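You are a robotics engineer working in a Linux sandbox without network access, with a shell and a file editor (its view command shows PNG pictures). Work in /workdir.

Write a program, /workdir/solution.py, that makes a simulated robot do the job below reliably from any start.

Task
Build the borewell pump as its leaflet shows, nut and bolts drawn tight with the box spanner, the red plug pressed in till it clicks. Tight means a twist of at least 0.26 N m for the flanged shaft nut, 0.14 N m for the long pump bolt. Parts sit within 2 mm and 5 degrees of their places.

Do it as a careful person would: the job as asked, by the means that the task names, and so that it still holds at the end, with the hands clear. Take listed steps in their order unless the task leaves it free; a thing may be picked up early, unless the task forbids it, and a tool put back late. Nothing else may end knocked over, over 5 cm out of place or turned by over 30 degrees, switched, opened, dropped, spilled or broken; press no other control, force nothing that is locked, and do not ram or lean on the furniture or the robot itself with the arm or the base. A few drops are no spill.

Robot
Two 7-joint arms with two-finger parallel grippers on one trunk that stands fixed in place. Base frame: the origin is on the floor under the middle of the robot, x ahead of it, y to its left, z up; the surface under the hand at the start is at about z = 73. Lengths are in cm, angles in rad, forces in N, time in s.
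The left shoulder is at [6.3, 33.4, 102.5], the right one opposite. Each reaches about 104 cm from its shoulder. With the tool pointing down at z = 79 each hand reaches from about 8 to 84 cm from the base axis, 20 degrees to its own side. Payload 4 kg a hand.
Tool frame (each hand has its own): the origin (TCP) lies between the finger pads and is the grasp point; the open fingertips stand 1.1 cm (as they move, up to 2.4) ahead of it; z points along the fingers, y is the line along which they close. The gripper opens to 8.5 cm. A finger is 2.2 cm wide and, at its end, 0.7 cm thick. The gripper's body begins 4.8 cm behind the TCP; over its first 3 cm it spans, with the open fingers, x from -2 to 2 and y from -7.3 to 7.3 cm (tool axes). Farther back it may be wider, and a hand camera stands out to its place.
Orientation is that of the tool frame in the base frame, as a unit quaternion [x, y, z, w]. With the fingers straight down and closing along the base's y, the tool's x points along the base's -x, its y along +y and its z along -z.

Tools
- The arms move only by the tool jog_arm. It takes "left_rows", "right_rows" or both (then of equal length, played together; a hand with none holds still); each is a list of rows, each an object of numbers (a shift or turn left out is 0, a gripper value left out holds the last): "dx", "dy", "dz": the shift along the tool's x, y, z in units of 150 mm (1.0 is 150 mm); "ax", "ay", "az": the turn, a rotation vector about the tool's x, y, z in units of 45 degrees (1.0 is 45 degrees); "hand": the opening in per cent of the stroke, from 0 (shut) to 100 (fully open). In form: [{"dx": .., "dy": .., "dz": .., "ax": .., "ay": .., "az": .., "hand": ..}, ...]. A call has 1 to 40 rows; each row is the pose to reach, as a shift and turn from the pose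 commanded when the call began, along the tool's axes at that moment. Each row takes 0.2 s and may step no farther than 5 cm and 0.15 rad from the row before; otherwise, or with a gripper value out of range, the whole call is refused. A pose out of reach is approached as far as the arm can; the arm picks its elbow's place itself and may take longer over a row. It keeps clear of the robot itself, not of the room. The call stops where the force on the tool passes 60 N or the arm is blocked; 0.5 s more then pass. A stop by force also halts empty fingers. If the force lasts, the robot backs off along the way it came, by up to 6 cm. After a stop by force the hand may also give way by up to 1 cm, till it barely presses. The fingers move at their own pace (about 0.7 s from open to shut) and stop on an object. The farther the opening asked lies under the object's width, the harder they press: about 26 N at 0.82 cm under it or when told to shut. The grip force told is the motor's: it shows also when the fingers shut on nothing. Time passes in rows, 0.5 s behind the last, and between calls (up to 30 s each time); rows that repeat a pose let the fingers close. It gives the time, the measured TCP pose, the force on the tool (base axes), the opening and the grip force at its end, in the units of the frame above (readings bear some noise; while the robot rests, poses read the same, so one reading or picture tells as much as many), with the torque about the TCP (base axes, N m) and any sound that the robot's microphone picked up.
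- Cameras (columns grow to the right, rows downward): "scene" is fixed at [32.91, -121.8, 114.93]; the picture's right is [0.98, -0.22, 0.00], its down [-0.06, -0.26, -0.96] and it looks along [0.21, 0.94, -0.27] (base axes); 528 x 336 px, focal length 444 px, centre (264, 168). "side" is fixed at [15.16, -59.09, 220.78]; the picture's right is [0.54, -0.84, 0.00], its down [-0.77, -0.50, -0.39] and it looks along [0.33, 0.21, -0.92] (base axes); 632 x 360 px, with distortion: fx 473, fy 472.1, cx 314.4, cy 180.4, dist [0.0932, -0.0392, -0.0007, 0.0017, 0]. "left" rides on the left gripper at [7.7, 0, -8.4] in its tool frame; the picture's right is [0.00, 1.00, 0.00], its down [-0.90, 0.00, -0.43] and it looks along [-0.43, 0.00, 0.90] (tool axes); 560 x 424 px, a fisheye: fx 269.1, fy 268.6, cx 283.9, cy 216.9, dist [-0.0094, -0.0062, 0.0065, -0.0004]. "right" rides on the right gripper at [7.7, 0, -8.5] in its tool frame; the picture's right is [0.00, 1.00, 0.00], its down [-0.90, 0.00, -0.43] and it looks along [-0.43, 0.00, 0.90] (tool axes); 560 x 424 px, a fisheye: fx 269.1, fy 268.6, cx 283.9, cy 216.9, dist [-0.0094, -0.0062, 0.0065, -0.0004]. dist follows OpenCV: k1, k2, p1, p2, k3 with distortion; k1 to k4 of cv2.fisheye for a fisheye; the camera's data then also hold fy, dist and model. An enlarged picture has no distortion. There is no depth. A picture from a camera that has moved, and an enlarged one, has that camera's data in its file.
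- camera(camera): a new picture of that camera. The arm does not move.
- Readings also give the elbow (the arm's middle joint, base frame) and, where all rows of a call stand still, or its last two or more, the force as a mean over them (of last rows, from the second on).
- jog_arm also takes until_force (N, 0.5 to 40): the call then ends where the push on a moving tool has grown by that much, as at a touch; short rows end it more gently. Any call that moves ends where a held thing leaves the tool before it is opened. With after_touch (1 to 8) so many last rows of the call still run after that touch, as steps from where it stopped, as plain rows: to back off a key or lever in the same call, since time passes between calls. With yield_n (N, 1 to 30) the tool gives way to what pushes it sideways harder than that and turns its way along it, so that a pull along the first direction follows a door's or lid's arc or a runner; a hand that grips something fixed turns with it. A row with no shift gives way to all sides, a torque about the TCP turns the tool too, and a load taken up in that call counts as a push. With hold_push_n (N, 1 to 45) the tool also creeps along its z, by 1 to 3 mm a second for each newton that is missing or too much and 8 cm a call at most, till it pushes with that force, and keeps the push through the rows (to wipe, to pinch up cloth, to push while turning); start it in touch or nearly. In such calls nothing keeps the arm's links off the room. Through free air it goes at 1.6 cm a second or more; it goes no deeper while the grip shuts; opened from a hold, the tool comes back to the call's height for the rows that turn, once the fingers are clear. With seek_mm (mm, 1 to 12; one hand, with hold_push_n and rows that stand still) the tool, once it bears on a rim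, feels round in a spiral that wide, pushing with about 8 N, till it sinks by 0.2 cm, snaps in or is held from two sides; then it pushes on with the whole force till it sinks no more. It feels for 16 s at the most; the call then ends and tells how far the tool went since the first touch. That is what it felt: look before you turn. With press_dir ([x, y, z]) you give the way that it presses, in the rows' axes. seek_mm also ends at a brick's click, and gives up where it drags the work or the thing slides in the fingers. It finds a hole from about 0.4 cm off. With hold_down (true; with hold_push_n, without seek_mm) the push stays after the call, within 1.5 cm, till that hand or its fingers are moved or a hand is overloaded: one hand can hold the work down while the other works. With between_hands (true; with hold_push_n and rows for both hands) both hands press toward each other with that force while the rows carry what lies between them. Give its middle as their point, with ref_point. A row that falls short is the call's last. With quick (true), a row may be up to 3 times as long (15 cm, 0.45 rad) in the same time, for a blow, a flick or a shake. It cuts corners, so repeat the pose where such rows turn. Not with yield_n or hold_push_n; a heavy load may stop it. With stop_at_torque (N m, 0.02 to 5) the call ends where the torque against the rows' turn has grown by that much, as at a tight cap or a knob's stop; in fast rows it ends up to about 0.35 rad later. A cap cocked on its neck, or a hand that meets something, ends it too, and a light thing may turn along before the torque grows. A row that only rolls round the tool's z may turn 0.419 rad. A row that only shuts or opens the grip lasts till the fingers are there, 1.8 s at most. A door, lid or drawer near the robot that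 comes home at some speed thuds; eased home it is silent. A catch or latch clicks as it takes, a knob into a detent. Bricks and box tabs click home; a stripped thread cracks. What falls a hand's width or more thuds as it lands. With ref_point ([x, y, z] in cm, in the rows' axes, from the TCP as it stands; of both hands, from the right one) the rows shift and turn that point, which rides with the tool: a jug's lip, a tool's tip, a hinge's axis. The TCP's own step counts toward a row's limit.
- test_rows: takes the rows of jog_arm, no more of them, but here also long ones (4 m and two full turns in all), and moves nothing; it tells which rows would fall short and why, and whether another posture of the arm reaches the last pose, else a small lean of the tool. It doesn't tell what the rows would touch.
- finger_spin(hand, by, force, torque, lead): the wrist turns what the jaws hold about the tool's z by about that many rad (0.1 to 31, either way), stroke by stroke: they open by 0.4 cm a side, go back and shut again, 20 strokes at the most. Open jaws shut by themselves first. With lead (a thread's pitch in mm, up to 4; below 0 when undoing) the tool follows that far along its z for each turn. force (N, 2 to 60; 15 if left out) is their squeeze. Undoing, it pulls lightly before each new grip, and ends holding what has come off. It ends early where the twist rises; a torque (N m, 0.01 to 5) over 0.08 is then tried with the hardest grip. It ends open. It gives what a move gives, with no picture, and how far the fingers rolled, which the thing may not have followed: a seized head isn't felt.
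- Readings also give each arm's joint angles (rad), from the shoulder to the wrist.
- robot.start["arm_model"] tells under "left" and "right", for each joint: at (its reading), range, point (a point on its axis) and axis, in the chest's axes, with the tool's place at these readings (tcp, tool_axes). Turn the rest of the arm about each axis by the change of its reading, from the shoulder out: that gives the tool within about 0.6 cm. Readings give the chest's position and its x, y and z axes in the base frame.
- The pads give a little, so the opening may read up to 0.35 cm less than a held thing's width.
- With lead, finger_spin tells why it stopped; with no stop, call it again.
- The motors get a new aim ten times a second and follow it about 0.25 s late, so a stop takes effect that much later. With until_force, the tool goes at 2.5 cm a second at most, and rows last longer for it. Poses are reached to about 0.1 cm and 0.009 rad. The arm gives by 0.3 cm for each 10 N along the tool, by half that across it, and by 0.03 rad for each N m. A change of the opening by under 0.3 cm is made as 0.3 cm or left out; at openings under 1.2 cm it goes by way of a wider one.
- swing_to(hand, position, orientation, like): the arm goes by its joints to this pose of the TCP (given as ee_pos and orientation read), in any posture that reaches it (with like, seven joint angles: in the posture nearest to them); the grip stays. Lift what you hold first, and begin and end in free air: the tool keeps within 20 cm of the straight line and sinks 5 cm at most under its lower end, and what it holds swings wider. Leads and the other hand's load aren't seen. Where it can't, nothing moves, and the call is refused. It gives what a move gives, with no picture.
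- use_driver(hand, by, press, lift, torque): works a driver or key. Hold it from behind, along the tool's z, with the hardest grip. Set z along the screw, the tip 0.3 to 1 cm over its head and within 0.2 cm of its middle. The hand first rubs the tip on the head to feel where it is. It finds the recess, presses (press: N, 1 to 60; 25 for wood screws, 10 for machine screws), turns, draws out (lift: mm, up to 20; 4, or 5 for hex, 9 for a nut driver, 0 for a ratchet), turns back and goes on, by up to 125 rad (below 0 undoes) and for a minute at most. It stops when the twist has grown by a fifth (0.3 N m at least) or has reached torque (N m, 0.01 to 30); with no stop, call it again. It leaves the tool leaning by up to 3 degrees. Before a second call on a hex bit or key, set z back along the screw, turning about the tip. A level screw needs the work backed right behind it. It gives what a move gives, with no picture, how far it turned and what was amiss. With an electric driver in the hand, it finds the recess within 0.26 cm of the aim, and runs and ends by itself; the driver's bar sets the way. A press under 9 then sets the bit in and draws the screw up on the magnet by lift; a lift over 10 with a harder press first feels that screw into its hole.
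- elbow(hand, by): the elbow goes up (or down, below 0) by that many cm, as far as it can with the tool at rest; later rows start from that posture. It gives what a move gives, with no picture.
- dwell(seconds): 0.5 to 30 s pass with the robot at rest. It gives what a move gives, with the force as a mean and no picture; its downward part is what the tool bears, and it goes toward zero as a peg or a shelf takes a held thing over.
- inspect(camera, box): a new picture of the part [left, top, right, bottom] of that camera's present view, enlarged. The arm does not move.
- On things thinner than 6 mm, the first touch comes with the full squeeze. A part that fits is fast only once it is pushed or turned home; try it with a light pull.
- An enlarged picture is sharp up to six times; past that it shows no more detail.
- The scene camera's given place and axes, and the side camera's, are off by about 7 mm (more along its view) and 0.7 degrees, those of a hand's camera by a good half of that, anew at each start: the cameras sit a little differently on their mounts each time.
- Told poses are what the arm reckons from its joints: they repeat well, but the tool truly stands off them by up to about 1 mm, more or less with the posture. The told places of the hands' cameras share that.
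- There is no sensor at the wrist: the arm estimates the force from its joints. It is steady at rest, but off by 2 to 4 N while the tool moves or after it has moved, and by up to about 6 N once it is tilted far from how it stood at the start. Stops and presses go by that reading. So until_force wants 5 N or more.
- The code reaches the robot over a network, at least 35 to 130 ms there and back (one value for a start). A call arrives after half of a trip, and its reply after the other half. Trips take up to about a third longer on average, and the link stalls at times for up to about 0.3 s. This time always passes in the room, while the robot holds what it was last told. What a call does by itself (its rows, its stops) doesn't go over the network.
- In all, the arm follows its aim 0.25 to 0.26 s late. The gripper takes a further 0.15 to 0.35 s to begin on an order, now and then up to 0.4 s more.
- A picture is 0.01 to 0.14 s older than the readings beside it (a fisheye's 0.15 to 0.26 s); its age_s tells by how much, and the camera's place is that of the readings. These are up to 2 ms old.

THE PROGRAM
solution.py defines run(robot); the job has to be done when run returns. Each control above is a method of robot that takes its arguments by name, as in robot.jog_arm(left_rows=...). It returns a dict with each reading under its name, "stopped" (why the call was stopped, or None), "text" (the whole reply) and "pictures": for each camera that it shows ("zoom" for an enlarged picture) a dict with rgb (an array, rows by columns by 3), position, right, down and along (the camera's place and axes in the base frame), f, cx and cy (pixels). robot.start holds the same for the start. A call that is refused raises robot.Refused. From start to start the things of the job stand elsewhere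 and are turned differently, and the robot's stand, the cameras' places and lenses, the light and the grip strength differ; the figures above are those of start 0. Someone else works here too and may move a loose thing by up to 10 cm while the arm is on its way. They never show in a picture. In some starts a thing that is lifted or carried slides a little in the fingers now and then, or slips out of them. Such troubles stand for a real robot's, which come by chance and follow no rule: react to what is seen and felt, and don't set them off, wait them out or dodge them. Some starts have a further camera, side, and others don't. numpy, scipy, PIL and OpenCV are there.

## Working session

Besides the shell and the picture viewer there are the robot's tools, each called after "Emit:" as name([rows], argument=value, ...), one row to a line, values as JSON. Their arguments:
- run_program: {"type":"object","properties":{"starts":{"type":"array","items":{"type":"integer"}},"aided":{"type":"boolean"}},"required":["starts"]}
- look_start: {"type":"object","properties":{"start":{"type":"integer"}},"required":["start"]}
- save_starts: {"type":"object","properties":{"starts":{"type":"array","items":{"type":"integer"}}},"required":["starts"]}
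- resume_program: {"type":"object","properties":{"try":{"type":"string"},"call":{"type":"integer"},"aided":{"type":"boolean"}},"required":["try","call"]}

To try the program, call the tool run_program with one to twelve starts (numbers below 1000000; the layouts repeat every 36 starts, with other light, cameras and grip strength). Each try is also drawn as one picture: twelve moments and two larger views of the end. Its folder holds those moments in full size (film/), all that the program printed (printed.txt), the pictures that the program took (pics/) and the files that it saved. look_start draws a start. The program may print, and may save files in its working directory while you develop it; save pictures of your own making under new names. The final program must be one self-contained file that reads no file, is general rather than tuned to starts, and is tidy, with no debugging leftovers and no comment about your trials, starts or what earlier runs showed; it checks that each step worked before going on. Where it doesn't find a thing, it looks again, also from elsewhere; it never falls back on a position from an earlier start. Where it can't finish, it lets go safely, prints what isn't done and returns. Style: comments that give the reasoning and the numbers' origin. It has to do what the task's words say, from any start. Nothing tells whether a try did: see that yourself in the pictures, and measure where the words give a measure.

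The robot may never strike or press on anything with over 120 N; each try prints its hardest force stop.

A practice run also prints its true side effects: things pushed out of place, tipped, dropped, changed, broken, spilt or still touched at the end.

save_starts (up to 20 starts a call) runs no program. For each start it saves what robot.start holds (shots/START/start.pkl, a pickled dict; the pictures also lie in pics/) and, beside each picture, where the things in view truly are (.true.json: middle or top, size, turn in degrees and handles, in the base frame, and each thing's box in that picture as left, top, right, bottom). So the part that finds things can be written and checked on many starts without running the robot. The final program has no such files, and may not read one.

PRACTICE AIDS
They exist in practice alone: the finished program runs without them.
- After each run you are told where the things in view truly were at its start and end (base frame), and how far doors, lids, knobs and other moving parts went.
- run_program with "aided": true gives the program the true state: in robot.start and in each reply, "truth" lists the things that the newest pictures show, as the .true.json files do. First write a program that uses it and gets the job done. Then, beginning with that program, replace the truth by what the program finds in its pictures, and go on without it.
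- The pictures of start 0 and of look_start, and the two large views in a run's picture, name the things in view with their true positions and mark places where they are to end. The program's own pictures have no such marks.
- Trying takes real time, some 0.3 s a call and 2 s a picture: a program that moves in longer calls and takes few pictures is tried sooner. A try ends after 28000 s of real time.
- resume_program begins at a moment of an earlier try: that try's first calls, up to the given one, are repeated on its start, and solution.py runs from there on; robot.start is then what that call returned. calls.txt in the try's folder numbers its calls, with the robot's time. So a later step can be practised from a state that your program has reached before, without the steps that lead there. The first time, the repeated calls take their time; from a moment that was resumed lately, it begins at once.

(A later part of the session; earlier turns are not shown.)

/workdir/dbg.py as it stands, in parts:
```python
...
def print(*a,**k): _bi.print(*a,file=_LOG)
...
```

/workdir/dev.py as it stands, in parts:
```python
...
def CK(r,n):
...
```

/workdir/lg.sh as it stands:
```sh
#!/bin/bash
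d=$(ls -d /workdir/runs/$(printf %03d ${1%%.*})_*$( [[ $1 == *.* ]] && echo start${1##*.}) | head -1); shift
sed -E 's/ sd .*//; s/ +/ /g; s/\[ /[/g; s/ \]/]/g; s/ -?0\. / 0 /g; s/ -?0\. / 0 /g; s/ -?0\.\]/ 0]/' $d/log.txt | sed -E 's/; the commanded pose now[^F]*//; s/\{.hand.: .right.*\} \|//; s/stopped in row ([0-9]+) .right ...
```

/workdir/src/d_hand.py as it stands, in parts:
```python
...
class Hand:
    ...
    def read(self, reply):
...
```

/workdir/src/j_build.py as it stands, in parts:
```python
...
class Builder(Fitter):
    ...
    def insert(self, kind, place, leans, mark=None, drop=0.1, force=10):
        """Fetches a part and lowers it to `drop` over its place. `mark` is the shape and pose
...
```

Emit:
run_program(starts=[0,9,11,12,15,16,18,19,20,21,22,24])

```text
start 0: the program ran to its end; ended at 2266 s after 910 calls; force stops 0; side effects: none; picture: runs/059_start0/film.png
truly, at the start (base frame, cm): fibre thrust washer middle [63.7, -3.8, 74.7], turned -90.0 degrees; black stage impeller middle [40.2, -0.5, 74.0], turned -94.0 degrees; cream diffuser bowl middle [57.6, -49.4, 74.2], turned 7.0 degrees; black stage impeller middle [38.3, -24.7, 74.0], turned 118.0 degrees; cream diffuser bowl middle [39.7, -43.2, 74.2], turned 95.0 degrees; black stage impeller middle [42.0, -15.7, 74.0], turned 62.0 degrees; cream diffuser bowl middle [49.1, -42.6, 74.2], turned 105.0 degrees; black stage impeller middle [47.3, -4.3, 74.0], turned -80.0 degrees; cream diffuser bowl middle [74.3, -61.6, 74.2], turned 61.0 degrees; bronze shaft sleeve middle [79.2, 6.7, 73.6], turned 149.0 degrees; grey valve body middle [70.8, -27.1, 74.9], turned 45.0 degrees; blue valve poppet middle [53.1, 9.6, 74.3], turned 50.0 degrees; brass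 discharge head middle [67.9, -44.1, 75.1], turned 58.0 degrees; flanged shaft nut middle [63.7, -8.5, 74.7], turned -90.0 degrees; long pump bolt middle [71.8, 4.5, 81.7], turned -90.0 degrees; long pump bolt middle [72.2, 0.4, 81.7], turned -90.0 degrees
truly, at the end (base frame, cm): fibre thrust washer middle [57.5, -25.0, 77.4], turned -80.0 degrees; black stage impeller middle [57.5, -25.0, 82.6], turned -149.0 degrees; cream diffuser bowl middle [57.5, -25.0, 82.8], turned 31.0 degrees; black stage impeller middle [57.5, -25.0, 78.6], turned 91.0 degrees; cream diffuser bowl middle [57.5, -25.0, 78.8], turned 119.0 degrees; black stage impeller middle [57.5, -25.0, 80.6], turned 30.0 degrees; cream diffuser bowl middle [57.5, -25.0, 80.8], turned 134.0 degrees; black stage impeller middle [57.5, -25.0, 84.6], turned -90.0 degrees; cream diffuser bowl middle [57.4, -25.0, 84.8], turned 93.0 degrees; bronze shaft sleeve middle [57.5, -25.0, 86.2], turned 77.0 degrees; grey valve body middle [57.4, -25.0, 87.5], turned 52.0 degrees; blue valve poppet middle [57.4, -25.0, 89.6], turned 16.0 degrees; brass discharge head middle [57.5, -25.0, 91.1], turned 90.0 degrees; flanged shaft nut middle [57.5, -25.0, 87.3], turned -50.0 degrees; long pump bolt middle [57.5, -29.0, 84.2], turned 163.0 degrees; long pump bolt middle [57.5, -21.0, 84.2], turned 134.0 degrees
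The pump is built.

start 9: the program ran to its end; ended at 2220 s after 866 calls; force stops 0; side effects: none; picture: runs/059_start9/film.png
truly, at the start (base frame, cm): fibre thrust washer middle [63.7, -3.8, 74.7], turned -90.0 degrees; black stage impeller middle [81.2, -0.1, 74.0], turned 10.0 degrees; cream diffuser bowl middle [41.8, -26.2, 74.2], turned 97.0 degrees; black stage impeller middle [38.8, 7.2, 74.0], turned 37.0 degrees; cream diffuser bowl middle [63.6, -64.1, 74.2], turned 110.0 degrees; black stage impeller middle [65.6, -36.0, 74.0], turned 122.0 degrees; cream diffuser bowl middle [69.2, -20.8, 74.2], turned 101.0 degrees; black stage impeller middle [53.9, 5.9, 74.0], turned -9.0 degrees; cream diffuser bowl middle [46.3, -50.5, 74.2], turned -45.0 degrees; bronze shaft sleeve middle [45.5, 1.2, 73.6], turned 94.0 degrees; grey valve body middle [55.9, -39.7, 74.9], turned 88.0 degrees; blue valve poppet middle [77.5, 10.9, 74.3], turned 61.0 degrees; brass discharge head middle [69.1, -47.4, 75.1], turned -21.0 degrees; flanged shaft nut middle [63.7, -8.5, 74.7], turned -90.0 degrees; long pump bolt middle [71.8, 4.5, 81.7], turned -90.0 degrees; long pump bolt middle [72.2, 0.4, 81.7], turned -90.0 degrees
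truly, at the end (base frame, cm): fibre thrust washer middle [57.5, -25.0, 77.4], turned -82.0 degrees; black stage impeller middle [57.5, -25.0, 84.6], turned 28.0 degrees; cream diffuser bowl middle [57.5, -25.0, 78.8], turned 92.0 degrees; black stage impeller middle [57.5, -25.0, 78.6], turned -31.0 degrees; cream diffuser bowl middle [57.5, -25.0, 84.8], turned 85.0 degrees; black stage impeller middle [57.5, -25.0, 80.6], turned 149.0 degrees; cream diffuser bowl middle [57.5, -25.1, 82.8], turned 81.0 degrees; black stage impeller middle [57.5, -25.0, 82.6], turned -31.0 degrees; cream diffuser bowl middle [57.5, -25.0, 80.8], turned -15.0 degrees; bronze shaft sleeve middle [57.5, -25.0, 86.2], turned 53.0 degrees; grey valve body middle [57.4, -25.0, 87.5], turned 103.0 degrees; blue valve poppet middle [57.5, -25.0, 89.6], turned -2.0 degrees; brass discharge head middle [57.5, -25.0, 91.1], turned 90.0 degrees; flanged shaft nut middle [57.5, -25.0, 87.3], turned -106.0 degrees; long pump bolt middle [57.5, -29.0, 84.2], turned -167.0 degrees; long pump bolt middle [57.5, -21.0, 84.2], turned 167.0 degrees
The pump is built.

start 11: the program ran to its end; ended at 1762 s after 931 calls; force stops 0; side effects: none; picture: runs/059_start11/film.png
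truly, at the start (base frame, cm): fibre thrust washer middle [63.7, -3.8, 74.7], turned -90.0 degrees; black stage impeller middle [63.0, 10.7, 74.0], turned -70.0 degrees; cream diffuser bowl middle [58.8, -36.6, 74.2], turned 176.0 degrees; black stage impeller middle [30.8, 1.5, 74.0], turned 109.0 degrees; cream diffuser bowl middle [67.6, -33.9, 74.2], turned 147.0 degrees; black stage impeller middle [31.4, -23.8, 74.0], turned -104.0 degrees; cream diffuser bowl middle [40.3, -47.6, 74.2], turned 71.0 degrees; black stage impeller middle [51.7, -3.7, 74.0], turned 105.0 degrees; cream diffuser bowl middle [54.3, -53.6, 74.2], turned 19.0 degrees; bronze shaft sleeve middle [77.4, 1.2, 73.6], turned -35.0 degrees; grey valve body middle [68.9, -17.0, 74.9], turned 90.0 degrees; blue valve poppet middle [63.0, 18.0, 74.3], turned -8.0 degrees; brass discharge head middle [57.9, -71.0, 75.1], turned -13.0 degrees; flanged shaft nut middle [63.7, -8.5, 74.7], turned -90.0 degrees; long pump bolt middle [71.8, 4.5, 81.7], turned -90.0 degrees; long pump bolt middle [72.2, 0.4, 81.7], turned -90.0 degrees
truly, at the end (base frame, cm): fibre thrust washer middle [57.5, -25.0, 77.4], turned -80.0 degrees; black stage impeller middle [57.5, -25.0, 84.6], turned -31.0 degrees; cream diffuser bowl middle [57.5, -24.9, 82.8], turned -170.0 degrees; black stage impeller middle [57.5, -25.0, 80.6], turned 91.0 degrees; cream diffuser bowl middle [57.5, -24.9, 84.8], turned 146.0 degrees; black stage impeller middle [57.5, -25.0, 78.6], turned -152.0 degrees; cream diffuser bowl middle [57.5, -24.9, 78.8], turned 101.0 degrees; black stage impeller middle [57.5, -25.0, 82.6], turned 89.0 degrees; cream diffuser bowl middle [57.5, -24.9, 80.8], turned 49.0 degrees; bronze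 shaft sleeve middle [77.4, 1.2, 73.6], turned -35.0 degrees; grey valve body middle [44.1, -19.8, 74.9], turned 126.0 degrees; blue valve poppet middle [63.0, 18.0, 74.3], turned -8.0 degrees; brass discharge head middle [57.9, -71.0, 75.1], turned -13.0 degrees; flanged shaft nut middle [63.7, -8.5, 74.7], turned -90.0 degrees; long pump bolt middle [71.8, 4.5, 81.7], turned -90.0 degrees; long pump bolt middle [72.2, 0.4, 81.7], turned -90.0 degrees
Stopped: the sleeve could not be found and taken. Not done: sleeve, shaft nut, tighten the nut, spanner back after the nut, valve body, poppet, discha

start 12: the program ran to its end; ended at 1278 s after 596 calls; force stops 0; side effects: none; picture: runs/059_start12/film.png
truly, at the start (base frame, cm): fibre thrust washer middle [63.7, -3.8, 74.7], turned -90.0 degrees; black stage impeller middle [47.2, 12.9, 74.0], turned 99.0 degrees; cream diffuser bowl middle [47.2, -22.3, 74.2], turned 161.0 degrees; black stage impeller middle [35.3, -14.4, 74.0], turned 119.0 degrees; cream diffuser bowl middle [73.2, -45.1, 74.2], turned 67.0 degrees; black stage impeller middle [54.5, -12.0, 74.0], turned -135.0 degrees; cream diffuser bowl middle [67.6, -35.0, 74.2], turned 179.0 degrees; black stage impeller middle [47.5, 4.6, 74.0], turned 113.0 degrees; cream diffuser bowl middle [71.1, -66.7, 74.2], turned 22.0 degrees; bronze shaft sleeve middle [74.8, -18.7, 73.6], turned -38.0 degrees; grey valve body middle [39.8, -66.9, 74.9], turned 88.0 degrees; blue valve poppet middle [42.8, -9.2, 74.3], turned -110.0 degrees; brass discharge head middle [58.1, -38.1, 75.1], turned -175.0 degrees; flanged shaft nut middle [63.7, -8.5, 74.7], turned -90.0 degrees; long pump bolt middle [71.8, 4.5, 81.7], turned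 -90.0 degrees; long pump bolt middle [72.2, 0.4, 81.7], turned -90.0 degrees
truly, at the end (base frame, cm): fibre thrust washer middle [62.9, 2.5, 73.2], turned -50.0 degrees; black stage impeller middle [47.2, 12.9, 74.0], turned 99.0 degrees; cream diffuser bowl middle [47.2, -22.3, 74.2], turned 161.0 degrees; black stage impeller middle [35.3, -14.4, 74.0], turned 119.0 degrees; cream diffuser bowl middle [73.2, -45.1, 74.2], turned 67.0 degrees; black stage impeller middle [54.5, -12.0, 74.0], turned -135.0 degrees; cream diffuser bowl middle [67.6, -35.0, 74.2], turned 179.0 degrees; black stage impeller middle [47.5, 4.6, 74.0], turned 113.0 degrees; cream diffuser bowl middle [71.1, -66.7, 74.2], turned 22.0 degrees; bronze shaft sleeve middle [74.8, -18.7, 73.6], turned -38.0 degrees; grey valve body middle [39.8, -66.9, 74.9], turned 88.0 degrees; blue valve poppet middle [42.8, -9.2, 74.3], turned -110.0 degrees; brass discharge head middle [58.1, -38.1, 75.1], turned -175.0 degrees; flanged shaft nut middle [63.7, -8.5, 74.7], turned -90.0 degrees; long pump bolt middle [71.8, 4.5, 81.7], turned -90.0 degrees; long pump bolt middle [72.2, 0.4, 81.7], turned -90.0 degrees
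Stopped: the washer could not be found and taken. Not done: thrust washer, impeller 1, bowl 1, impeller 2, bowl 2, impeller 3, bowl 3, impeller 4, bow

start 15: the program ran to its end; ended at 1974 s after 766 calls; force stops 0; side effects: none; picture: runs/059_start15/film.png
truly, at the start (base frame, cm): fibre thrust washer middle [63.7, -3.8, 74.7], turned -90.0 degrees; black stage impeller middle [55.7, -10.6, 74.0], turned 39.0 degrees; cream diffuser bowl middle [36.3, -52.4, 74.2], turned -161.0 degrees; black stage impeller middle [70.3, -20.6, 74.0], turned 141.0 degrees; cream diffuser bowl middle [53.0, -41.2, 74.2], turned 135.0 degrees; black stage impeller middle [67.2, 17.1, 74.0], turned -134.0 degrees; cream diffuser bowl middle [46.3, -30.8, 74.2], turned -85.0 degrees; black stage impeller middle [43.5, 4.3, 74.0], turned 151.0 degrees; cream diffuser bowl middle [57.1, -72.1, 74.2], turned -32.0 degrees; bronze shaft sleeve middle [75.0, 14.8, 73.6], turned 24.0 degrees; grey valve body middle [53.7, -54.9, 74.9], turned 136.0 degrees; blue valve poppet middle [58.9, 10.6, 74.3], turned 32.0 degrees; brass discharge head middle [64.0, -38.3, 75.1], turned -168.0 degrees; flanged shaft nut middle [63.7, -8.5, 74.7], turned -90.0 degrees; long pump bolt middle [71.8, 4.5, 81.7], turned -90.0 degrees; long pump bolt middle [72.2, 0.4, 81.7], turned -90.0 degrees
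truly, at the end (base frame, cm): fibre thrust washer middle [57.5, -25.0, 77.4], turned -81.0 degrees; black stage impeller middle [57.5, -25.0, 80.6], turned 28.0 degrees; cream diffuser bowl middle [57.5, -25.0, 78.8], turned -121.0 degrees; black stage impeller middle [57.5, -25.0, 82.6], turned 149.0 degrees; cream diffuser bowl middle [57.5, -25.0, 82.8], turned 155.0 degrees; black stage impeller middle [57.5, -25.0, 84.6], turned -155.0 degrees; cream diffuser bowl middle [57.5, -25.0, 80.8], turned -60.0 degrees; black stage impeller middle [57.5, -25.0, 78.6], turned 89.0 degrees; cream diffuser bowl middle [57.5, -24.9, 84.8], turned 14.0 degrees; bronze shaft sleeve middle [57.5, -25.0, 86.2], turned 25.0 degrees; grey valve body middle [57.5, -25.0, 87.5], turned 171.0 degrees; blue valve poppet middle [57.5, -24.9, 89.6], turned 2.0 degrees; brass discharge head middle [57.5, -25.0, 91.1], turned -90.0 degrees; flanged shaft nut middle [57.5, -25.0, 87.3], turned -62.0 degrees; long pump bolt middle [57.5, -29.0, 84.2], turned -169.0 degrees; long pump bolt middle [57.5, -21.0, 84.2], turned 155.0 degrees
The pump is built.

start 16: the program ran to its end; ended at 1442 s after 569 calls; force stops 0; side effects: none; picture: runs/059_start16/film.png
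truly, at the start (base frame, cm): fibre thrust washer middle [63.7, -3.8, 74.7], turned -90.0 degrees; black stage impeller middle [68.9, -29.8, 74.0], turned 49.0 degrees; cream diffuser bowl middle [42.3, -18.7, 74.2], turned -169.0 degrees; black stage impeller middle [79.1, 10.3, 74.0], turned -11.0 degrees; cream diffuser bowl middle [33.0, -31.2, 74.2], turned 121.0 degrees; black stage impeller middle [54.8, -11.4, 74.0], turned 132.0 degrees; cream diffuser bowl middle [71.5, -19.7, 74.2], turned 108.0 degrees; black stage impeller middle [59.2, 14.3, 74.0], turned -173.0 degrees; cream diffuser bowl middle [72.5, -50.7, 74.2], turned 145.0 degrees; bronze shaft sleeve middle [48.8, -9.8, 73.6], turned -140.0 degrees; grey valve body middle [66.7, -38.7, 74.9], turned -150.0 degrees; blue valve poppet middle [55.6, 21.2, 74.3], turned 20.0 degrees; brass discharge head middle [51.7, -37.9, 75.1], turned 46.0 degrees; flanged shaft nut middle [63.7, -8.5, 74.7], turned -90.0 degrees; long pump bolt middle [71.8, 4.5, 81.7], turned -90.0 degrees; long pump bolt middle [72.2, 0.4, 81.7], turned -90.0 degrees
truly, at the end (base frame, cm): fibre thrust washer middle [57.5, -25.0, 77.4], turned -81.0 degrees; black stage impeller middle [57.5, -25.0, 80.6], turned 30.0 degrees; cream diffuser bowl middle [57.5, -25.0, 80.8], turned 176.0 degrees; black stage impeller middle [57.5, -25.0, 84.6], turned -92.0 degrees; cream diffuser bowl middle [57.5, -25.0, 78.8], turned 106.0 degrees; black stage impeller middle [57.5, -25.0, 78.6], turned 91.0 degrees; cream diffuser bowl middle [57.5, -25.0, 82.8], turned 124.0 degrees; black stage impeller middle [57.5, -25.0, 82.6], turned 149.0 degrees; cream diffuser bowl middle [57.5, -25.0, 84.8], turned 153.0 degrees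; bronze shaft sleeve middle [57.5, -24.9, 86.2], turned -174.0 degrees; grey valve body middle [57.5, -25.0, 87.5], turned -135.0 degrees; blue valve poppet middle [57.5, -25.0, 89.6], turned -19.0 degrees; brass discharge head middle [57.5, -24.9, 91.2], turned 90.0 degrees; flanged shaft nut middle [57.5, -25.0, 87.3], turned -54.0 degrees; long pump bolt middle [71.8, 4.5, 81.7], turned -90.0 degrees; long pump bolt middle [57.5, -21.0, 84.2], turned 165.0 degrees
Stopped: the thread does not take. Not done: first bolt, second bolt, tighten the first bolt, tighten the second bolt, spanner back after the bolts, p

start 18: the program ran to its end; ended at 1800 s after 776 calls; force stops 0; side effects: none; picture: runs/059_start18/film.png
truly, at the start (base frame, cm): fibre thrust washer middle [63.7, -3.8, 74.7], turned -90.0 degrees; black stage impeller middle [59.4, -37.3, 74.0], turned 167.0 degrees; cream diffuser bowl middle [46.6, -30.7, 74.2], turned 31.0 degrees; black stage impeller middle [67.5, -22.4, 74.0], turned 122.0 degrees; cream diffuser bowl middle [46.5, -50.1, 74.2], turned 86.0 degrees; black stage impeller middle [54.0, -8.6, 74.0], turned 103.0 degrees; cream diffuser bowl middle [42.7, -20.3, 74.2], turned -64.0 degrees; black stage impeller middle [50.9, 2.1, 74.0], turned -164.0 degrees; cream diffuser bowl middle [64.5, -47.4, 74.2], turned -178.0 degrees; bronze shaft sleeve middle [71.6, -16.7, 73.6], turned -90.0 degrees; grey valve body middle [60.9, -60.5, 74.9], turned 108.0 degrees; blue valve poppet middle [30.7, -16.2, 74.3], turned 175.0 degrees; brass discharge head middle [77.3, -61.9, 75.1], turned 52.0 degrees; flanged shaft nut middle [63.7, -8.5, 74.7], turned -90.0 degrees; long pump bolt middle [71.8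, 4.5, 81.7], turned -90.0 degrees; long pump bolt middle [72.2, 0.4, 81.7], turned -90.0 degrees
truly, at the end (base frame, cm): fibre thrust washer middle [57.5, -25.0, 77.4], turned -80.0 degrees; black stage impeller middle [57.5, -25.0, 78.6], turned -149.0 degrees; cream diffuser bowl middle [57.5, -25.0, 80.8], turned 46.0 degrees; black stage impeller middle [57.5, -25.0, 84.6], turned 89.0 degrees; cream diffuser bowl middle [57.5, -25.0, 82.8], turned 106.0 degrees; black stage impeller middle [57.5, -25.0, 80.6], turned 89.0 degrees; cream diffuser bowl middle [57.5, -25.0, 78.8], turned -73.0 degrees; black stage impeller middle [57.5, -25.0, 82.6], turned 150.0 degrees; cream diffuser bowl middle [57.5, -25.0, 84.8], turned -153.0 degrees; bronze shaft sleeve middle [57.5, -25.0, 86.2], turned -86.0 degrees; grey valve body middle [57.5, -25.0, 87.5], turned 143.0 degrees; blue valve poppet middle [57.4, -25.0, 89.6], turned 141.0 degrees; brass discharge head middle [57.5, -25.0, 91.1], turned 90.0 degrees; flanged shaft nut middle [57.5, -25.0, 87.3], turned -50.0 degrees; long pump bolt middle [57.5, -29.0, 84.2], turned -154.0 degrees; long pump bolt middle [57.5, -21.0, 84.2], turned 143.0 degrees
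The pump is built.

start 19: the program ran to its end; ended at 1028 s after 411 calls; force stops 0; side effects: none; picture: runs/059_start19/film.png
truly, at the start (base frame, cm): fibre thrust washer middle [63.7, -3.8, 74.7], turned -90.0 degrees; black stage impeller middle [37.9, -30.2, 74.0], turned 75.0 degrees; cream diffuser bowl middle [50.1, -34.8, 74.2], turned -153.0 degrees; black stage impeller middle [61.2, 7.6, 74.0], turned 66.0 degrees; cream diffuser bowl middle [37.0, -56.1, 74.2], turned -100.0 degrees; black stage impeller middle [56.1, -12.1, 74.0], turned -91.0 degrees; cream diffuser bowl middle [68.2, -25.9, 74.2], turned 158.0 degrees; black stage impeller middle [69.8, -17.2, 74.0], turned 164.0 degrees; cream diffuser bowl middle [58.2, -45.5, 74.2], turned 60.0 degrees; bronze shaft sleeve middle [45.0, -7.3, 73.6], turned 32.0 degrees; grey valve body middle [68.8, -35.8, 74.9], turned -98.0 degrees; blue valve poppet middle [44.3, -16.4, 74.3], turned -80.0 degrees; brass discharge head middle [73.4, -56.4, 75.1], turned 6.0 degrees; flanged shaft nut middle [63.7, -8.5, 74.7], turned -90.0 degrees; long pump bolt middle [71.8, 4.5, 81.7], turned -90.0 degrees; long pump bolt middle [72.2, 0.4, 81.7], turned -90.0 degrees
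truly, at the end (base frame, cm): fibre thrust washer middle [57.5, -24.9, 77.4], turned -85.0 degrees; black stage impeller middle [57.5, -25.0, 78.6], turned 29.0 degrees; cream diffuser bowl middle [57.5, -25.0, 78.8], turned -142.0 degrees; black stage impeller middle [57.5, -25.0, 84.6], turned 87.0 degrees; cream diffuser bowl middle [57.5, -24.9, 80.8], turned -55.0 degrees; black stage impeller middle [57.5, -25.0, 80.6], turned -91.0 degrees; cream diffuser bowl middle [57.5, -25.0, 84.8], turned 128.0 degrees; black stage impeller middle [57.5, -25.0, 82.6], turned 148.0 degrees; cream diffuser bowl middle [57.5, -25.0, 82.8], turned 80.0 degrees; bronze shaft sleeve middle [57.5, -25.0, 86.2], turned 7.0 degrees; grey valve body middle [68.8, -35.8, 74.9], turned -98.0 degrees; blue valve poppet middle [44.3, -16.4, 74.3], turned -80.0 degrees; brass discharge head middle [73.4, -56.4, 75.1], turned 6.0 degrees; flanged shaft nut middle [57.5, -25.0, 87.3], turned -2.0 degrees; long pump bolt middle [71.8, 4.5, 81.7], turned -90.0 degrees; long pump bolt middle [72.2, 0.4, 81.7], turned -90.0 degrees
Stopped: the thread does not take. Not done: shaft nut, tighten the nut, spanner back after the nut, valve body, poppet, discharge head, first bolt, s

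start 20: the program ran to its end; ended at 1703 s after 639 calls; force stops 0; side effects: none; picture: runs/059_start20/film.png
truly, at the start (base frame, cm): fibre thrust washer middle [68.7, -8.8, 74.7], turned -90.0 degrees; black stage impeller middle [54.9, -7.0, 74.0], turned -160.0 degrees; cream diffuser bowl middle [55.5, -38.5, 74.2], turned -114.0 degrees; black stage impeller middle [43.2, -13.8, 74.0], turned 5.0 degrees; cream diffuser bowl middle [52.8, -20.0, 74.2], turned -154.0 degrees; black stage impeller middle [68.9, -19.0, 74.0], turned 168.0 degrees; cream diffuser bowl middle [45.4, -31.8, 74.2], turned -84.0 degrees; black stage impeller middle [77.1, -27.4, 74.0], turned 72.0 degrees; cream diffuser bowl middle [74.4, -53.3, 74.2], turned -159.0 degrees; bronze shaft sleeve middle [61.9, -10.0, 73.6], turned -122.0 degrees; grey valve body middle [65.9, -47.7, 74.9], turned 175.0 degrees; blue valve poppet middle [59.6, 6.9, 74.3], turned -107.0 degrees; brass discharge head middle [63.5, -62.9, 75.1], turned 77.0 degrees; flanged shaft nut middle [68.7, -13.5, 74.7], turned -90.0 degrees; long pump bolt middle [76.8, -0.5, 81.7], turned -90.0 degrees; long pump bolt middle [77.2, -4.6, 81.7], turned -90.0 degrees
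truly, at the end (base frame, cm): fibre thrust washer middle [62.5, -30.0, 77.4], turned -84.0 degrees; black stage impeller middle [62.5, -30.0, 80.6], turned 141.0 degrees; cream diffuser bowl middle [62.5, -30.0, 82.8], turned -105.0 degrees; black stage impeller middle [62.5, -30.0, 78.6], turned -32.0 degrees; cream diffuser bowl middle [62.5, -30.0, 80.8], turned 171.0 degrees; black stage impeller middle [62.5, -30.0, 82.6], turned 151.0 degrees; cream diffuser bowl middle [62.5, -30.0, 78.8], turned -84.0 degrees; black stage impeller middle [62.5, -30.0, 84.6], turned 88.0 degrees; cream diffuser bowl middle [62.4, -30.0, 84.8], turned -159.0 degrees; bronze shaft sleeve middle [62.5, -30.0, 86.2], turned -148.0 degrees; grey valve body middle [62.4, -30.0, 87.5], turned -170.0 degrees; blue valve poppet middle [62.5, -30.0, 89.6], turned -143.0 degrees; brass discharge head middle [62.5, -30.0, 91.1], turned 90.0 degrees; flanged shaft nut middle [62.5, -30.0, 87.3], turned -121.0 degrees; long pump bolt middle [62.5, -34.0, 84.2], turned 175.0 degrees; long pump bolt middle [62.5, -26.0, 84.2], turned 149.0 degrees
The pump is built.

start 21: the program ran to its end; ended at 1773 s after 692 calls; force stops 0; side effects: none; picture: runs/059_start21/film.png
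truly, at the start (base frame, cm): fibre thrust washer middle [63.7, -3.8, 74.7], turned -90.0 degrees; black stage impeller middle [45.8, -25.4, 74.0], turned 173.0 degrees; cream diffuser bowl middle [67.4, -33.3, 74.2], turned -92.0 degrees; black stage impeller middle [44.7, -12.6, 74.0], turned -80.0 degrees; cream diffuser bowl middle [54.9, -40.6, 74.2], turned 124.0 degrees; black stage impeller middle [80.7, 7.8, 74.0], turned 58.0 degrees; cream diffuser bowl middle [33.6, -26.1, 74.2], turned -28.0 degrees; black stage impeller middle [38.9, 5.3, 74.0], turned 147.0 degrees; cream diffuser bowl middle [34.8, -56.1, 74.2], turned -43.0 degrees; bronze shaft sleeve middle [43.8, 16.9, 73.6], turned 128.0 degrees; grey valve body middle [69.6, -20.7, 74.9], turned 125.0 degrees; blue valve poppet middle [55.2, -7.7, 74.3], turned -164.0 degrees; brass discharge head middle [65.2, -65.0, 75.1], turned 117.0 degrees; flanged shaft nut middle [63.7, -8.5, 74.7], turned -90.0 degrees; long pump bolt middle [71.8, 4.5, 81.7], turned -90.0 degrees; long pump bolt middle [72.2, 0.4, 81.7], turned -90.0 degrees
truly, at the end (base frame, cm): fibre thrust washer middle [57.5, -24.9, 77.4], turned -79.0 degrees; black stage impeller middle [57.5, -25.0, 78.6], turned 150.0 degrees; cream diffuser bowl middle [57.5, -25.0, 84.8], turned -64.0 degrees; black stage impeller middle [57.5, -25.0, 80.6], turned -90.0 degrees; cream diffuser bowl middle [57.5, -25.0, 82.8], turned 139.0 degrees; black stage impeller middle [57.5, -25.0, 84.6], turned -32.0 degrees; cream diffuser bowl middle [57.5, -25.0, 78.8], turned -43.0 degrees; black stage impeller middle [57.5, -25.0, 82.6], turned 89.0 degrees; cream diffuser bowl middle [57.5, -25.0, 80.8], turned 7.0 degrees; bronze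 shaft sleeve middle [57.5, -25.0, 86.2], turned 77.0 degrees; grey valve body middle [57.5, -25.0, 87.5], turned 114.0 degrees; blue valve poppet middle [57.5, -25.0, 89.6], turned -166.0 degrees; brass discharge head middle [57.5, -25.0, 91.1], turned 90.0 degrees; flanged shaft nut middle [57.5, -25.0, 87.3], turned -103.0 degrees; long pump bolt middle [57.5, -29.0, 84.2], turned -8.0 degrees; long pump bolt middle [57.5, -21.0, 84.2], turned 157.0 degrees
The pump is built.

start 22: the program ran to its end; ended at 1824 s after 704 calls; force stops 0; side effects: none; picture: runs/059_start22/film.png
truly, at the start (base frame, cm): fibre thrust washer middle [63.7, -3.8, 74.7], turned -90.0 degrees; black stage impeller middle [40.6, 10.1, 74.0], turned 174.0 degrees; cream diffuser bowl middle [67.3, -32.7, 74.2], turned 20.0 degrees; black stage impeller middle [82.4, 2.1, 74.0], turned -127.0 degrees; cream diffuser bowl middle [68.8, -61.8, 74.2], turned -8.0 degrees; black stage impeller middle [42.5, -3.4, 74.0], turned -100.0 degrees; cream diffuser bowl middle [36.0, -26.0, 74.2], turned 125.0 degrees; black stage impeller middle [49.5, -11.5, 74.0], turned 92.0 degrees; cream diffuser bowl middle [50.4, -33.7, 74.2], turned 46.0 degrees; bronze shaft sleeve middle [56.5, -11.0, 73.6], turned -8.0 degrees; grey valve body middle [64.9, -16.7, 74.9], turned 122.0 degrees; blue valve poppet middle [56.7, -3.2, 74.3], turned 22.0 degrees; brass discharge head middle [69.2, -45.0, 75.1], turned -24.0 degrees; flanged shaft nut middle [63.7, -8.5, 74.7], turned -90.0 degrees; long pump bolt middle [71.8, 4.5, 81.7], turned -90.0 degrees; long pump bolt middle [72.2, 0.4, 81.7], turned -90.0 degrees
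truly, at the end (base frame, cm): fibre thrust washer middle [57.5, -25.0, 77.4], turned -79.0 degrees; black stage impeller middle [57.5, -25.0, 82.6], turned 147.0 degrees; cream diffuser bowl middle [57.5, -25.0, 82.8], turned 50.0 degrees; black stage impeller middle [57.5, -25.0, 84.6], turned 147.0 degrees; cream diffuser bowl middle [57.5, -25.0, 84.8], turned 27.0 degrees; black stage impeller middle [57.5, -25.0, 78.6], turned -148.0 degrees; cream diffuser bowl middle [57.5, -25.0, 78.8], turned 110.0 degrees; black stage impeller middle [57.5, -25.0, 80.6], turned 91.0 degrees; cream diffuser bowl middle [57.5, -25.0, 80.8], turned 56.0 degrees; bronze shaft sleeve middle [57.5, -25.0, 86.2], turned -11.0 degrees; grey valve body middle [57.5, -25.0, 87.5], turned -94.0 degrees; blue valve poppet middle [57.5, -25.0, 89.6], turned 1.0 degrees; brass discharge head middle [57.5, -25.0, 91.1], turned -90.0 degrees; flanged shaft nut middle [57.5, -25.0, 87.3], turned -123.0 degrees; long pump bolt middle [57.5, -29.0, 84.2], turned 165.0 degrees; long pump bolt middle [57.5, -21.0, 84.2], turned 149.0 degrees
The pump is built.

start 24: the program ran to its end; ended at 1705 s after 641 calls; force stops 0; side effects: none; picture: runs/059_start24/film.png
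truly, at the start (base frame, cm): fibre thrust washer middle [63.7, -3.8, 74.7], turned -90.0 degrees; black stage impeller middle [41.7, -17.7, 74.0], turned -7.0 degrees; cream diffuser bowl middle [68.7, -32.9, 74.2], turned 130.0 degrees; black stage impeller middle [49.3, -32.3, 74.0], turned -139.0 degrees; cream diffuser bowl middle [41.4, -43.9, 74.2], turned 15.0 degrees; black stage impeller middle [52.0, 18.1, 74.0], turned -35.0 degrees; cream diffuser bowl middle [68.8, -19.8, 74.2], turned -148.0 degrees; black stage impeller middle [50.2, 5.1, 74.0], turned -17.0 degrees; cream diffuser bowl middle [49.0, -53.7, 74.2], turned 73.0 degrees; bronze shaft sleeve middle [41.3, -32.3, 73.6], turned 176.0 degrees; grey valve body middle [58.6, -34.6, 74.9], turned -138.0 degrees; blue valve poppet middle [50.9, -2.1, 74.3], turned 39.0 degrees; brass discharge head middle [58.6, -50.7, 75.1], turned -89.0 degrees; flanged shaft nut middle [63.7, -8.6, 74.7], turned -93.0 degrees; long pump bolt middle [71.8, 4.5, 81.7], turned -90.0 degrees; long pump bolt middle [72.2, 0.4, 81.7], turned -90.0 degrees
truly, at the end (base frame, cm): fibre thrust washer middle [57.5, -25.0, 77.4], turned -80.0 degrees; black stage impeller middle [57.5, -25.0, 78.6], turned -32.0 degrees; cream diffuser bowl middle [57.5, -25.0, 82.8], turned 150.0 degrees; black stage impeller middle [57.5, -25.0, 80.6], turned -151.0 degrees; cream diffuser bowl middle [57.5, -25.0, 78.8], turned 40.0 degrees; black stage impeller middle [57.5, -25.0, 84.6], turned -94.0 degrees; cream diffuser bowl middle [57.5, -25.0, 84.8], turned -142.0 degrees; black stage impeller middle [57.5, -25.0, 82.6], turned -32.0 degrees; cream diffuser bowl middle [57.4, -25.0, 80.8], turned 107.0 degrees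; bronze shaft sleeve middle [57.5, -25.0, 86.2], turned 177.0 degrees; grey valve body middle [57.5, -24.9, 87.5], turned -139.0 degrees; blue valve poppet middle [57.4, -25.0, 89.6], turned 14.0 degrees; brass discharge head middle [57.5, -25.0, 91.1], turned -90.0 degrees; flanged shaft nut middle [57.5, -25.0, 87.3], turned -117.0 degrees; long pump bolt middle [57.5, -29.0, 84.2], turned 178.0 degrees; long pump bolt middle [57.5, -21.0, 84.2], turned 141.0 degrees
The pump is built.
```

```bash
cd /workdir; for s in 16 19; do echo "=== $s"; W=420 ./lg.sh 59.$s . 9; done; echo; echo === 12;  W=150 ./lg.sh 59.12 'SLIP|missed|turn |push|study .*tilt|plan' 30; echo; grep -h "finger_spin" runs/05[59]*/log.txt | sed -E 's/.*\| //; s/ F \[.*//; s/[0-9]+\.[0-9]+/N/g; s/[0-9]+/N/g' | sort | uniq -c
```

```text
=== 16
 #560 examine BOLT 0.58 d [-0.01 0.01 0.07 0.28 0.1 -0.71]
 #563 examine BOLT 0.58 d [0.02 -0.05 0.06 -0.37 0.01 0.13]
 #565 t1324 finger_spin  fingers rolled: 17.279 strokes: 6 F [-0.4, 1.4, 1.5] T [-0.25, -0.05, 0.02] w 1.6
 z [57.5 -20.97 94.65]
 #566 t1395 finger_spin  fingers rolled: 15.708 strokes: 6 F [-0.7, -0.5, 1.1] T [0.18, -0.11, 0.18] w 1.6
 z [57.48 -20.98 94.53]
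 #567 t1436 finger_spin  fingers rolled: 5.603 strokes: 3 stopped: the grip shut on nothing F [0.5, 1.4, 2.2] T [-0.38, 0.09, 0.09] w 0.0
 z [57.38 -21.04 94.79]
Stopped: the thread does not take. Not done: first bolt, second bolt, tighten the first bolt, tighten the second bolt, spanner back after the bolts, plug, press the plug.
=== 19
 #404 sight SLEEVE 0.65 d [0.07 -0.02 -0.05 0 0 0]
 short 0.02 [-0.9 0.6 1.1]
 #407 t874 finger_spin  fingers rolled: 17.279 strokes: 6 F [-0.7, 0.6, 0.3] T [-0.2, -0.07, -0.05] w 1.73
 z [57.48 -25.08 90.06]
 #408 t946 finger_spin  fingers rolled: 15.533 strokes: 6 F [1.1, 0.8, 0.3] T [-0.13, 0.38, -0.06] w 1.67
 z [57.47 -25.05 89.99]
 #409 t1023 finger_spin  fingers rolled: 4.363 strokes: 7 stopped: the grip shut on nothing F [0.9, 0.3, -0.3] T [-0.1, 0.14, 0.07] w 0.0
 z [57.57 -24.96 90.28]
Stopped: the thread does not take. Not done: shaft nut, tighten the nut, spanner back after the nut, valve body, poppet, discharge head, first bolt, second bolt, tighten the first bolt, tighten the second bolt, spanner back after the bolts, plug, press the plug.

=== 12
 missed 2.12 [0. 0 -0.2]
 plan washer cost 5.0 lean -12 turn 150
 #340,344 study washer 0.53 tilt 2 mid [60.93 -0.43 73.21] low -0.18
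 plan washer cost 5.7 lean -1 turn -60
 missed 2.12 [0. 0 -0.2]
 plan washer cost 5.9 lean -20 turn 140
 #382,386 study washer 0.52 tilt 4 mid [60.92 0.5 73.25] low -0.19
 plan washer cost 5.3 lean 24 turn 70
 missed 2.12 [0. 0 -0.2]
 plan washer cost 5.9 lean -18 turn 140
 #400,404 study washer 0.49 tilt 2 mid [60.95 0.55 73.25] low -0.15
 plan washer cost 5.9 lean -19 turn 140
 missed 2.12 [0. 0 -0.2]
 plan washer cost 6.2 lean -18 turn 90
 #418,422 study washer 0.52 tilt 1 mid [60.94 1.81 73.14] low -0.23
 plan washer cost 4.2 lean -19 turn 90
 missed 2.12 [0.035 0.029 0.02]
 plan washer cost 5.2 lean -11 turn 160
 #460,470 study washer 0.42 tilt 1 mid [61.57 2.1 73.03] low -0.35
 plan washer cost 4.1 lean 1 turn -100
 missed 2.12 [0. 0 -0.2]
 plan washer cost 4.5 lean 11 turn -80
 #484,494 study washer 0.54 tilt 2 mid [62.57 2.53 73.07] low -0.31
 plan washer cost 4.1 lean -0 turn 30
 missed 2.12 [0. 0 -0.2]
 plan washer cost 5.0 lean 10 turn 10
 #515,525 study washer 0.53 tilt 1 mid [62.53 2.52 73.11] low -0.26
 plan washer cost 5.0 lean 10 turn 10
 missed 2.12 [0. 0 -0.2]
 plan washer cost 5.7 lean -9 turn -120

     78 fingers rolled: N strokes: N
      2 fingers rolled: N strokes: N stopped: the grip shut on nothing
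     37 fingers rolled: N strokes: N stopped: the twist at the wrist rose to the torque asked for
```

```bash
cd /workdir && for s in 0 9 15 16 18 19 20 21 22 24; do echo -n "$s: "; grep -E "finger_spin|^   z " runs/059_start$s/log.txt | sed -E 's/.*rolled: ([0-9.]+) strokes: ([0-9]+)( stopped: the (twist|grip))?.* w ([0-9.]+)/\1(\2)\4 w\5/; s/ +z \[ *[0-9.]+ +-[0-9.]+ +([0-9.]+) *\]/z\1;/' | tr '\n' ' '; echo; done; W=150 ./lg.sh 59.12 'SLIP|missed|turn |push|study .*tilt|plan' 100 | head -24
```

```text
0: 17.104(6) w1.73 z90.; 15.708(6) w1.63 z89.85; 4.276(4)twist w1.63 z89.7; 17.279(6) w1.6 z94.65; 15.708(6) w1.6 z94.58; 5.323(4)twist w1.6 z94.57; 17.453(6) w1.6 z94.7; 15.708(6) w1.6 z94.53; 3.159(4)twist w1.6 z94.47; 
9: 17.104(6) w1.65 z90.01; 15.708(6) w1.59 z89.73; 4.73(4)twist w1.65 z89.75; 17.453(6) w1.59 z94.71; 15.708(6) w1.59 z94.5; 5.044(4)twist w1.59 z94.46; 17.628(6) w1.59 z94.72; 15.708(6) w1.59 z94.44; 2.95(3)twist w1.59 z94.37; 
15: 17.104(6) w1.61 z90.; 12.566(5) w1.61 z89.83; 7.4(5)twist w1.61 z89.78; 17.279(6) w1.61 z94.52; 15.708(6) w1.61 z94.26; 4.869(4)twist w1.61 z94.17; 17.628(6) w1.61 z94.51; 15.708(6) w1.61 z94.25; 3.368(4)twist w1.61 z94.18; 
16: 17.104(6) w1.64 z90.02; 15.708(6) w1.64 z89.85; 4.259(4)twist w1.73 z89.85; 17.279(6) w1.6 z94.65; 15.708(6) w1.6 z94.53; 5.603(3)grip w0.0 z94.79; 
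18: 17.104(6) w1.66 z89.97; 15.708(6) w1.73 z89.79; 4.712(4)twist w1.73 z89.76; 17.279(6) w1.58 z94.61; 15.708(6) w1.58 z94.36; 5.62(4)twist w1.58 z94.27; 17.453(6) w1.58 z94.55; 12.566(5) w1.58 z94.42; 3.142(3)twist w1.58 z94.39; 
19: 17.279(6) w1.73 z90.06; 15.533(6) w1.67 z89.99; 4.363(7)grip w0.0 z90.28; 
20: 17.104(6) w1.59 z89.9; 15.533(6) w1.71 z89.77; 4.712(4)twist w1.59 z89.69; 17.104(6) w1.59 z94.67; 15.708(6) w1.59 z94.38; 4.992(4)twist w1.59 z94.26; 17.104(6) w1.59 z94.58; 15.708(6) w1.59 z94.35; 3.979(4)twist w1.59 z94.33; 
21: 17.104(6) w1.72 z89.84; 15.708(6) w1.72 z89.76; 4.712(4)twist w1.64 z89.77; 16.581(6) w1.59 z94.6; 15.708(6) w1.59 z94.46; 6.51(5)twist w1.59 z94.38; 16.581(6) w2.0 z94.67; 15.708(6) w1.59 z94.51; 6.248(4)twist w1.59 z94.38; 
22: 17.104(6) w1.64 z89.75; 15.708(6) w1.72 z89.63; 4.276(4)twist w1.64 z89.52; 16.581(6) w1.6 z94.53; 15.533(6) w1.6 z94.24; 6.178(4)twist w1.6 z94.15; 16.755(6) w1.6 z94.45; 15.708(6) w1.6 z94.21; 3.979(4)twist w1.6 z94.16; 
24: 17.104(6) w1.65 z89.99; 15.708(6) w1.72 z89.75; 4.73(4)twist w1.65 z89.64; 17.279(6) w1.61 z94.58; 15.708(6) w1.61 z94.33; 4.59(4)twist w1.61 z94.26; 16.581(6) w1.61 z94.63; 15.708(6) w1.61 z94.42; 4.433(4)twist w1.61 z94.32; 
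 plan washer cost 4.2 lean 30 turn 30
 #81,85 study washer 0.55 tilt 2 mid [63.64 -3.87 74.76] low 1.37
 plan washer cost 4.6 lean 36 turn 30
SLIP the washer keeps slipping out of the fingers [59.2 -18.17 87.86]
 plan washer cost 4.6 lean 36 turn 30
 #101,105 study washer 0.22 tilt 91 mid [62.59 -1.27 74.77] low 0.13
 plan washer cost 4.9 lean -10 turn 140
 #146,150 study washer 0.54 tilt 3 mid [60.41 -2.53 73.27] low -0.14
 plan washer cost 5.2 lean -2 turn -30
 missed 2.12 [0. 0 -0.2]
 plan washer cost 5.7 lean -17 turn 120
 #164,168 study washer 0.53 tilt 2 mid [60.51 -1.74 73.26] low -0.15
 plan washer cost 5.6 lean 12 turn 100
 missed 2.08 [0. 0 -0.2]
 plan washer cost 5.7 lean -18 turn 120
 #182,186 study washer 0.48 tilt 3 mid [60.51 -1.25 73.26] low -0.15
 plan washer cost 4.7 lean -9 turn 120
 missed 2.12 [0. 0 -0.2]
 plan washer cost 5.1 lean -8 turn 90
 plan washer cost 4.6 lean 36 turn 30
 #256,267 study washer 0.25 tilt 86 mid [61.95 -5.72 75.17] low 0.52
 #304,308 study washer 0.57 tilt 2 mid [60.76 -0.59 73.21] low -0.18
 plan washer cost 4.3 lean 12 turn 50
 missed 2.12 [0. 0 -0.2]
```

```bash
cd /workdir && cat > /tmp/q.py <<'E'
import sys; sys.path.insert(0,'/workdir')
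from dev import *
for d in sorted(glob.glob('/workdir/runs/05[589]_*')):
    r='%d.%s'%(int(d.split('/')[-1][:3]),d.split('start')[-1])
    cks=sorted(int(os.path.basename(p)[2:-4]) for p in glob.glob(d+'/ck*.txt')); f=CK(r,cks[0] if cks[0]>50 else cks[1])
    L=open(d+'/log.txt').read()
    import re
    z=[float(m) for m in re.findall(r'press \d+ (-?[\d.]+)',L)]
    ex=[float(l.split('d [')[1].split()[2]) for l in L.split('\n') if ' examine ' in l and 'BOLT' not in l and 'SPANNER' not in l and float(l.split()[3])>0.5]
    print(r,f.base.p,'fix',f.hand.fix.p.round(2),'press',np.round(z,2),'exam dz %.2f'%np.median(ex))
E
python3 /tmp/q.py
```

```text
55.0 [ 57.609 -25.141  72.984] fix [ 0.1  -0.23  1.08] press [] exam dz nan
55.1 [ 57.511 -25.035  72.952] fix [-0.05 -0.26 -0.18] press [-0.08] exam dz -0.07
55.2 [ 57.49  -25.01   73.038] fix [-0.54 -0.11  0.9 ] press [-0.15] exam dz -0.07
55.23 [ 57.5   -25.057  72.984] fix [-0.26  0.06  0.35] press [-0.13] exam dz -0.09
55.8 [ 57.483 -25.058  73.019] fix [ 0.39 -0.23  0.23] press [-0.1] exam dz -0.08
55.9 [ 57.4   -24.976  73.082] fix [ 0.22  0.14 -0.42] press [] exam dz -0.08
58.13 [ 57.432 -25.05   73.015] fix [-0.19 -0.14 -0.55] press [] exam dz -0.11
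58.14 [ 62.542 -34.946  73.035] fix [-0.29  0.14  0.78] press [] exam dz -0.13
58.18 [ 57.481 -25.029  72.992] fix [ 0.16  0.07 -0.11] press [] exam dz -0.15
58.3 [ 57.562 -30.02   72.996] fix [-0.75 -0.01 -0.98] press [] exam dz -0.15
59.0 [ 57.605 -25.138  72.992] fix [ 0.09 -0.22  1.08] press [-0.1] exam dz -0.11
59.11 [ 57.357 -25.036  73.062] fix [-0.17 -0.06 -0.36] press [] exam dz -0.09
59.12 [ 57.389 -24.964  73.138] fix [-0.16  0.22 -0.33] press [] exam dz -0.18
59.15 [ 57.497 -25.053  72.988] fix [-0.17 -0.22  0.4 ] press [-0.1] exam dz -0.07
59.16 [ 57.465 -25.018  72.962] fix [ 0.35  0.03 -0.41] press [] exam dz -0.12
59.18 [ 57.481 -25.022  72.992] fix [ 0.15  0.08 -0.12] press [-0.09] exam dz -0.07
59.19 [ 57.513 -25.029  72.998] fix [-0.12  0.1  -0.23] press [] exam dz -0.10
59.20 [ 62.483 -29.998  73.05 ] fix [ 0.02 -0.03 -0.01] press [-0.14] exam dz -0.06
59.21 [ 57.566 -24.925  72.975] fix [-0.19  0.35  0.53] press [-0.09] exam dz -0.06
59.22 [ 57.575 -24.907  72.972] fix [-0.31  0.16 -0.01] press [-0.03] exam dz -0.06
59.24 [ 57.577 -24.938  73.067] fix [-0.25 -0.29  1.08] press [-0.06] exam dz -0.08
59.9 [ 57.404 -24.976  73.093] fix [ 0.23  0.15 -0.42] press [-0.18] exam dz -0.09
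numpy/_core/fromnumeric.py:3860: RuntimeWarning: Mean of empty slice.
  return _methods._mean(a, axis=axis, dtype=dtype,
numpy/_core/_methods.py:144: RuntimeWarning: invalid value encountered in scalar divide
  ret = ret.dtype.type(ret / rcount)
```

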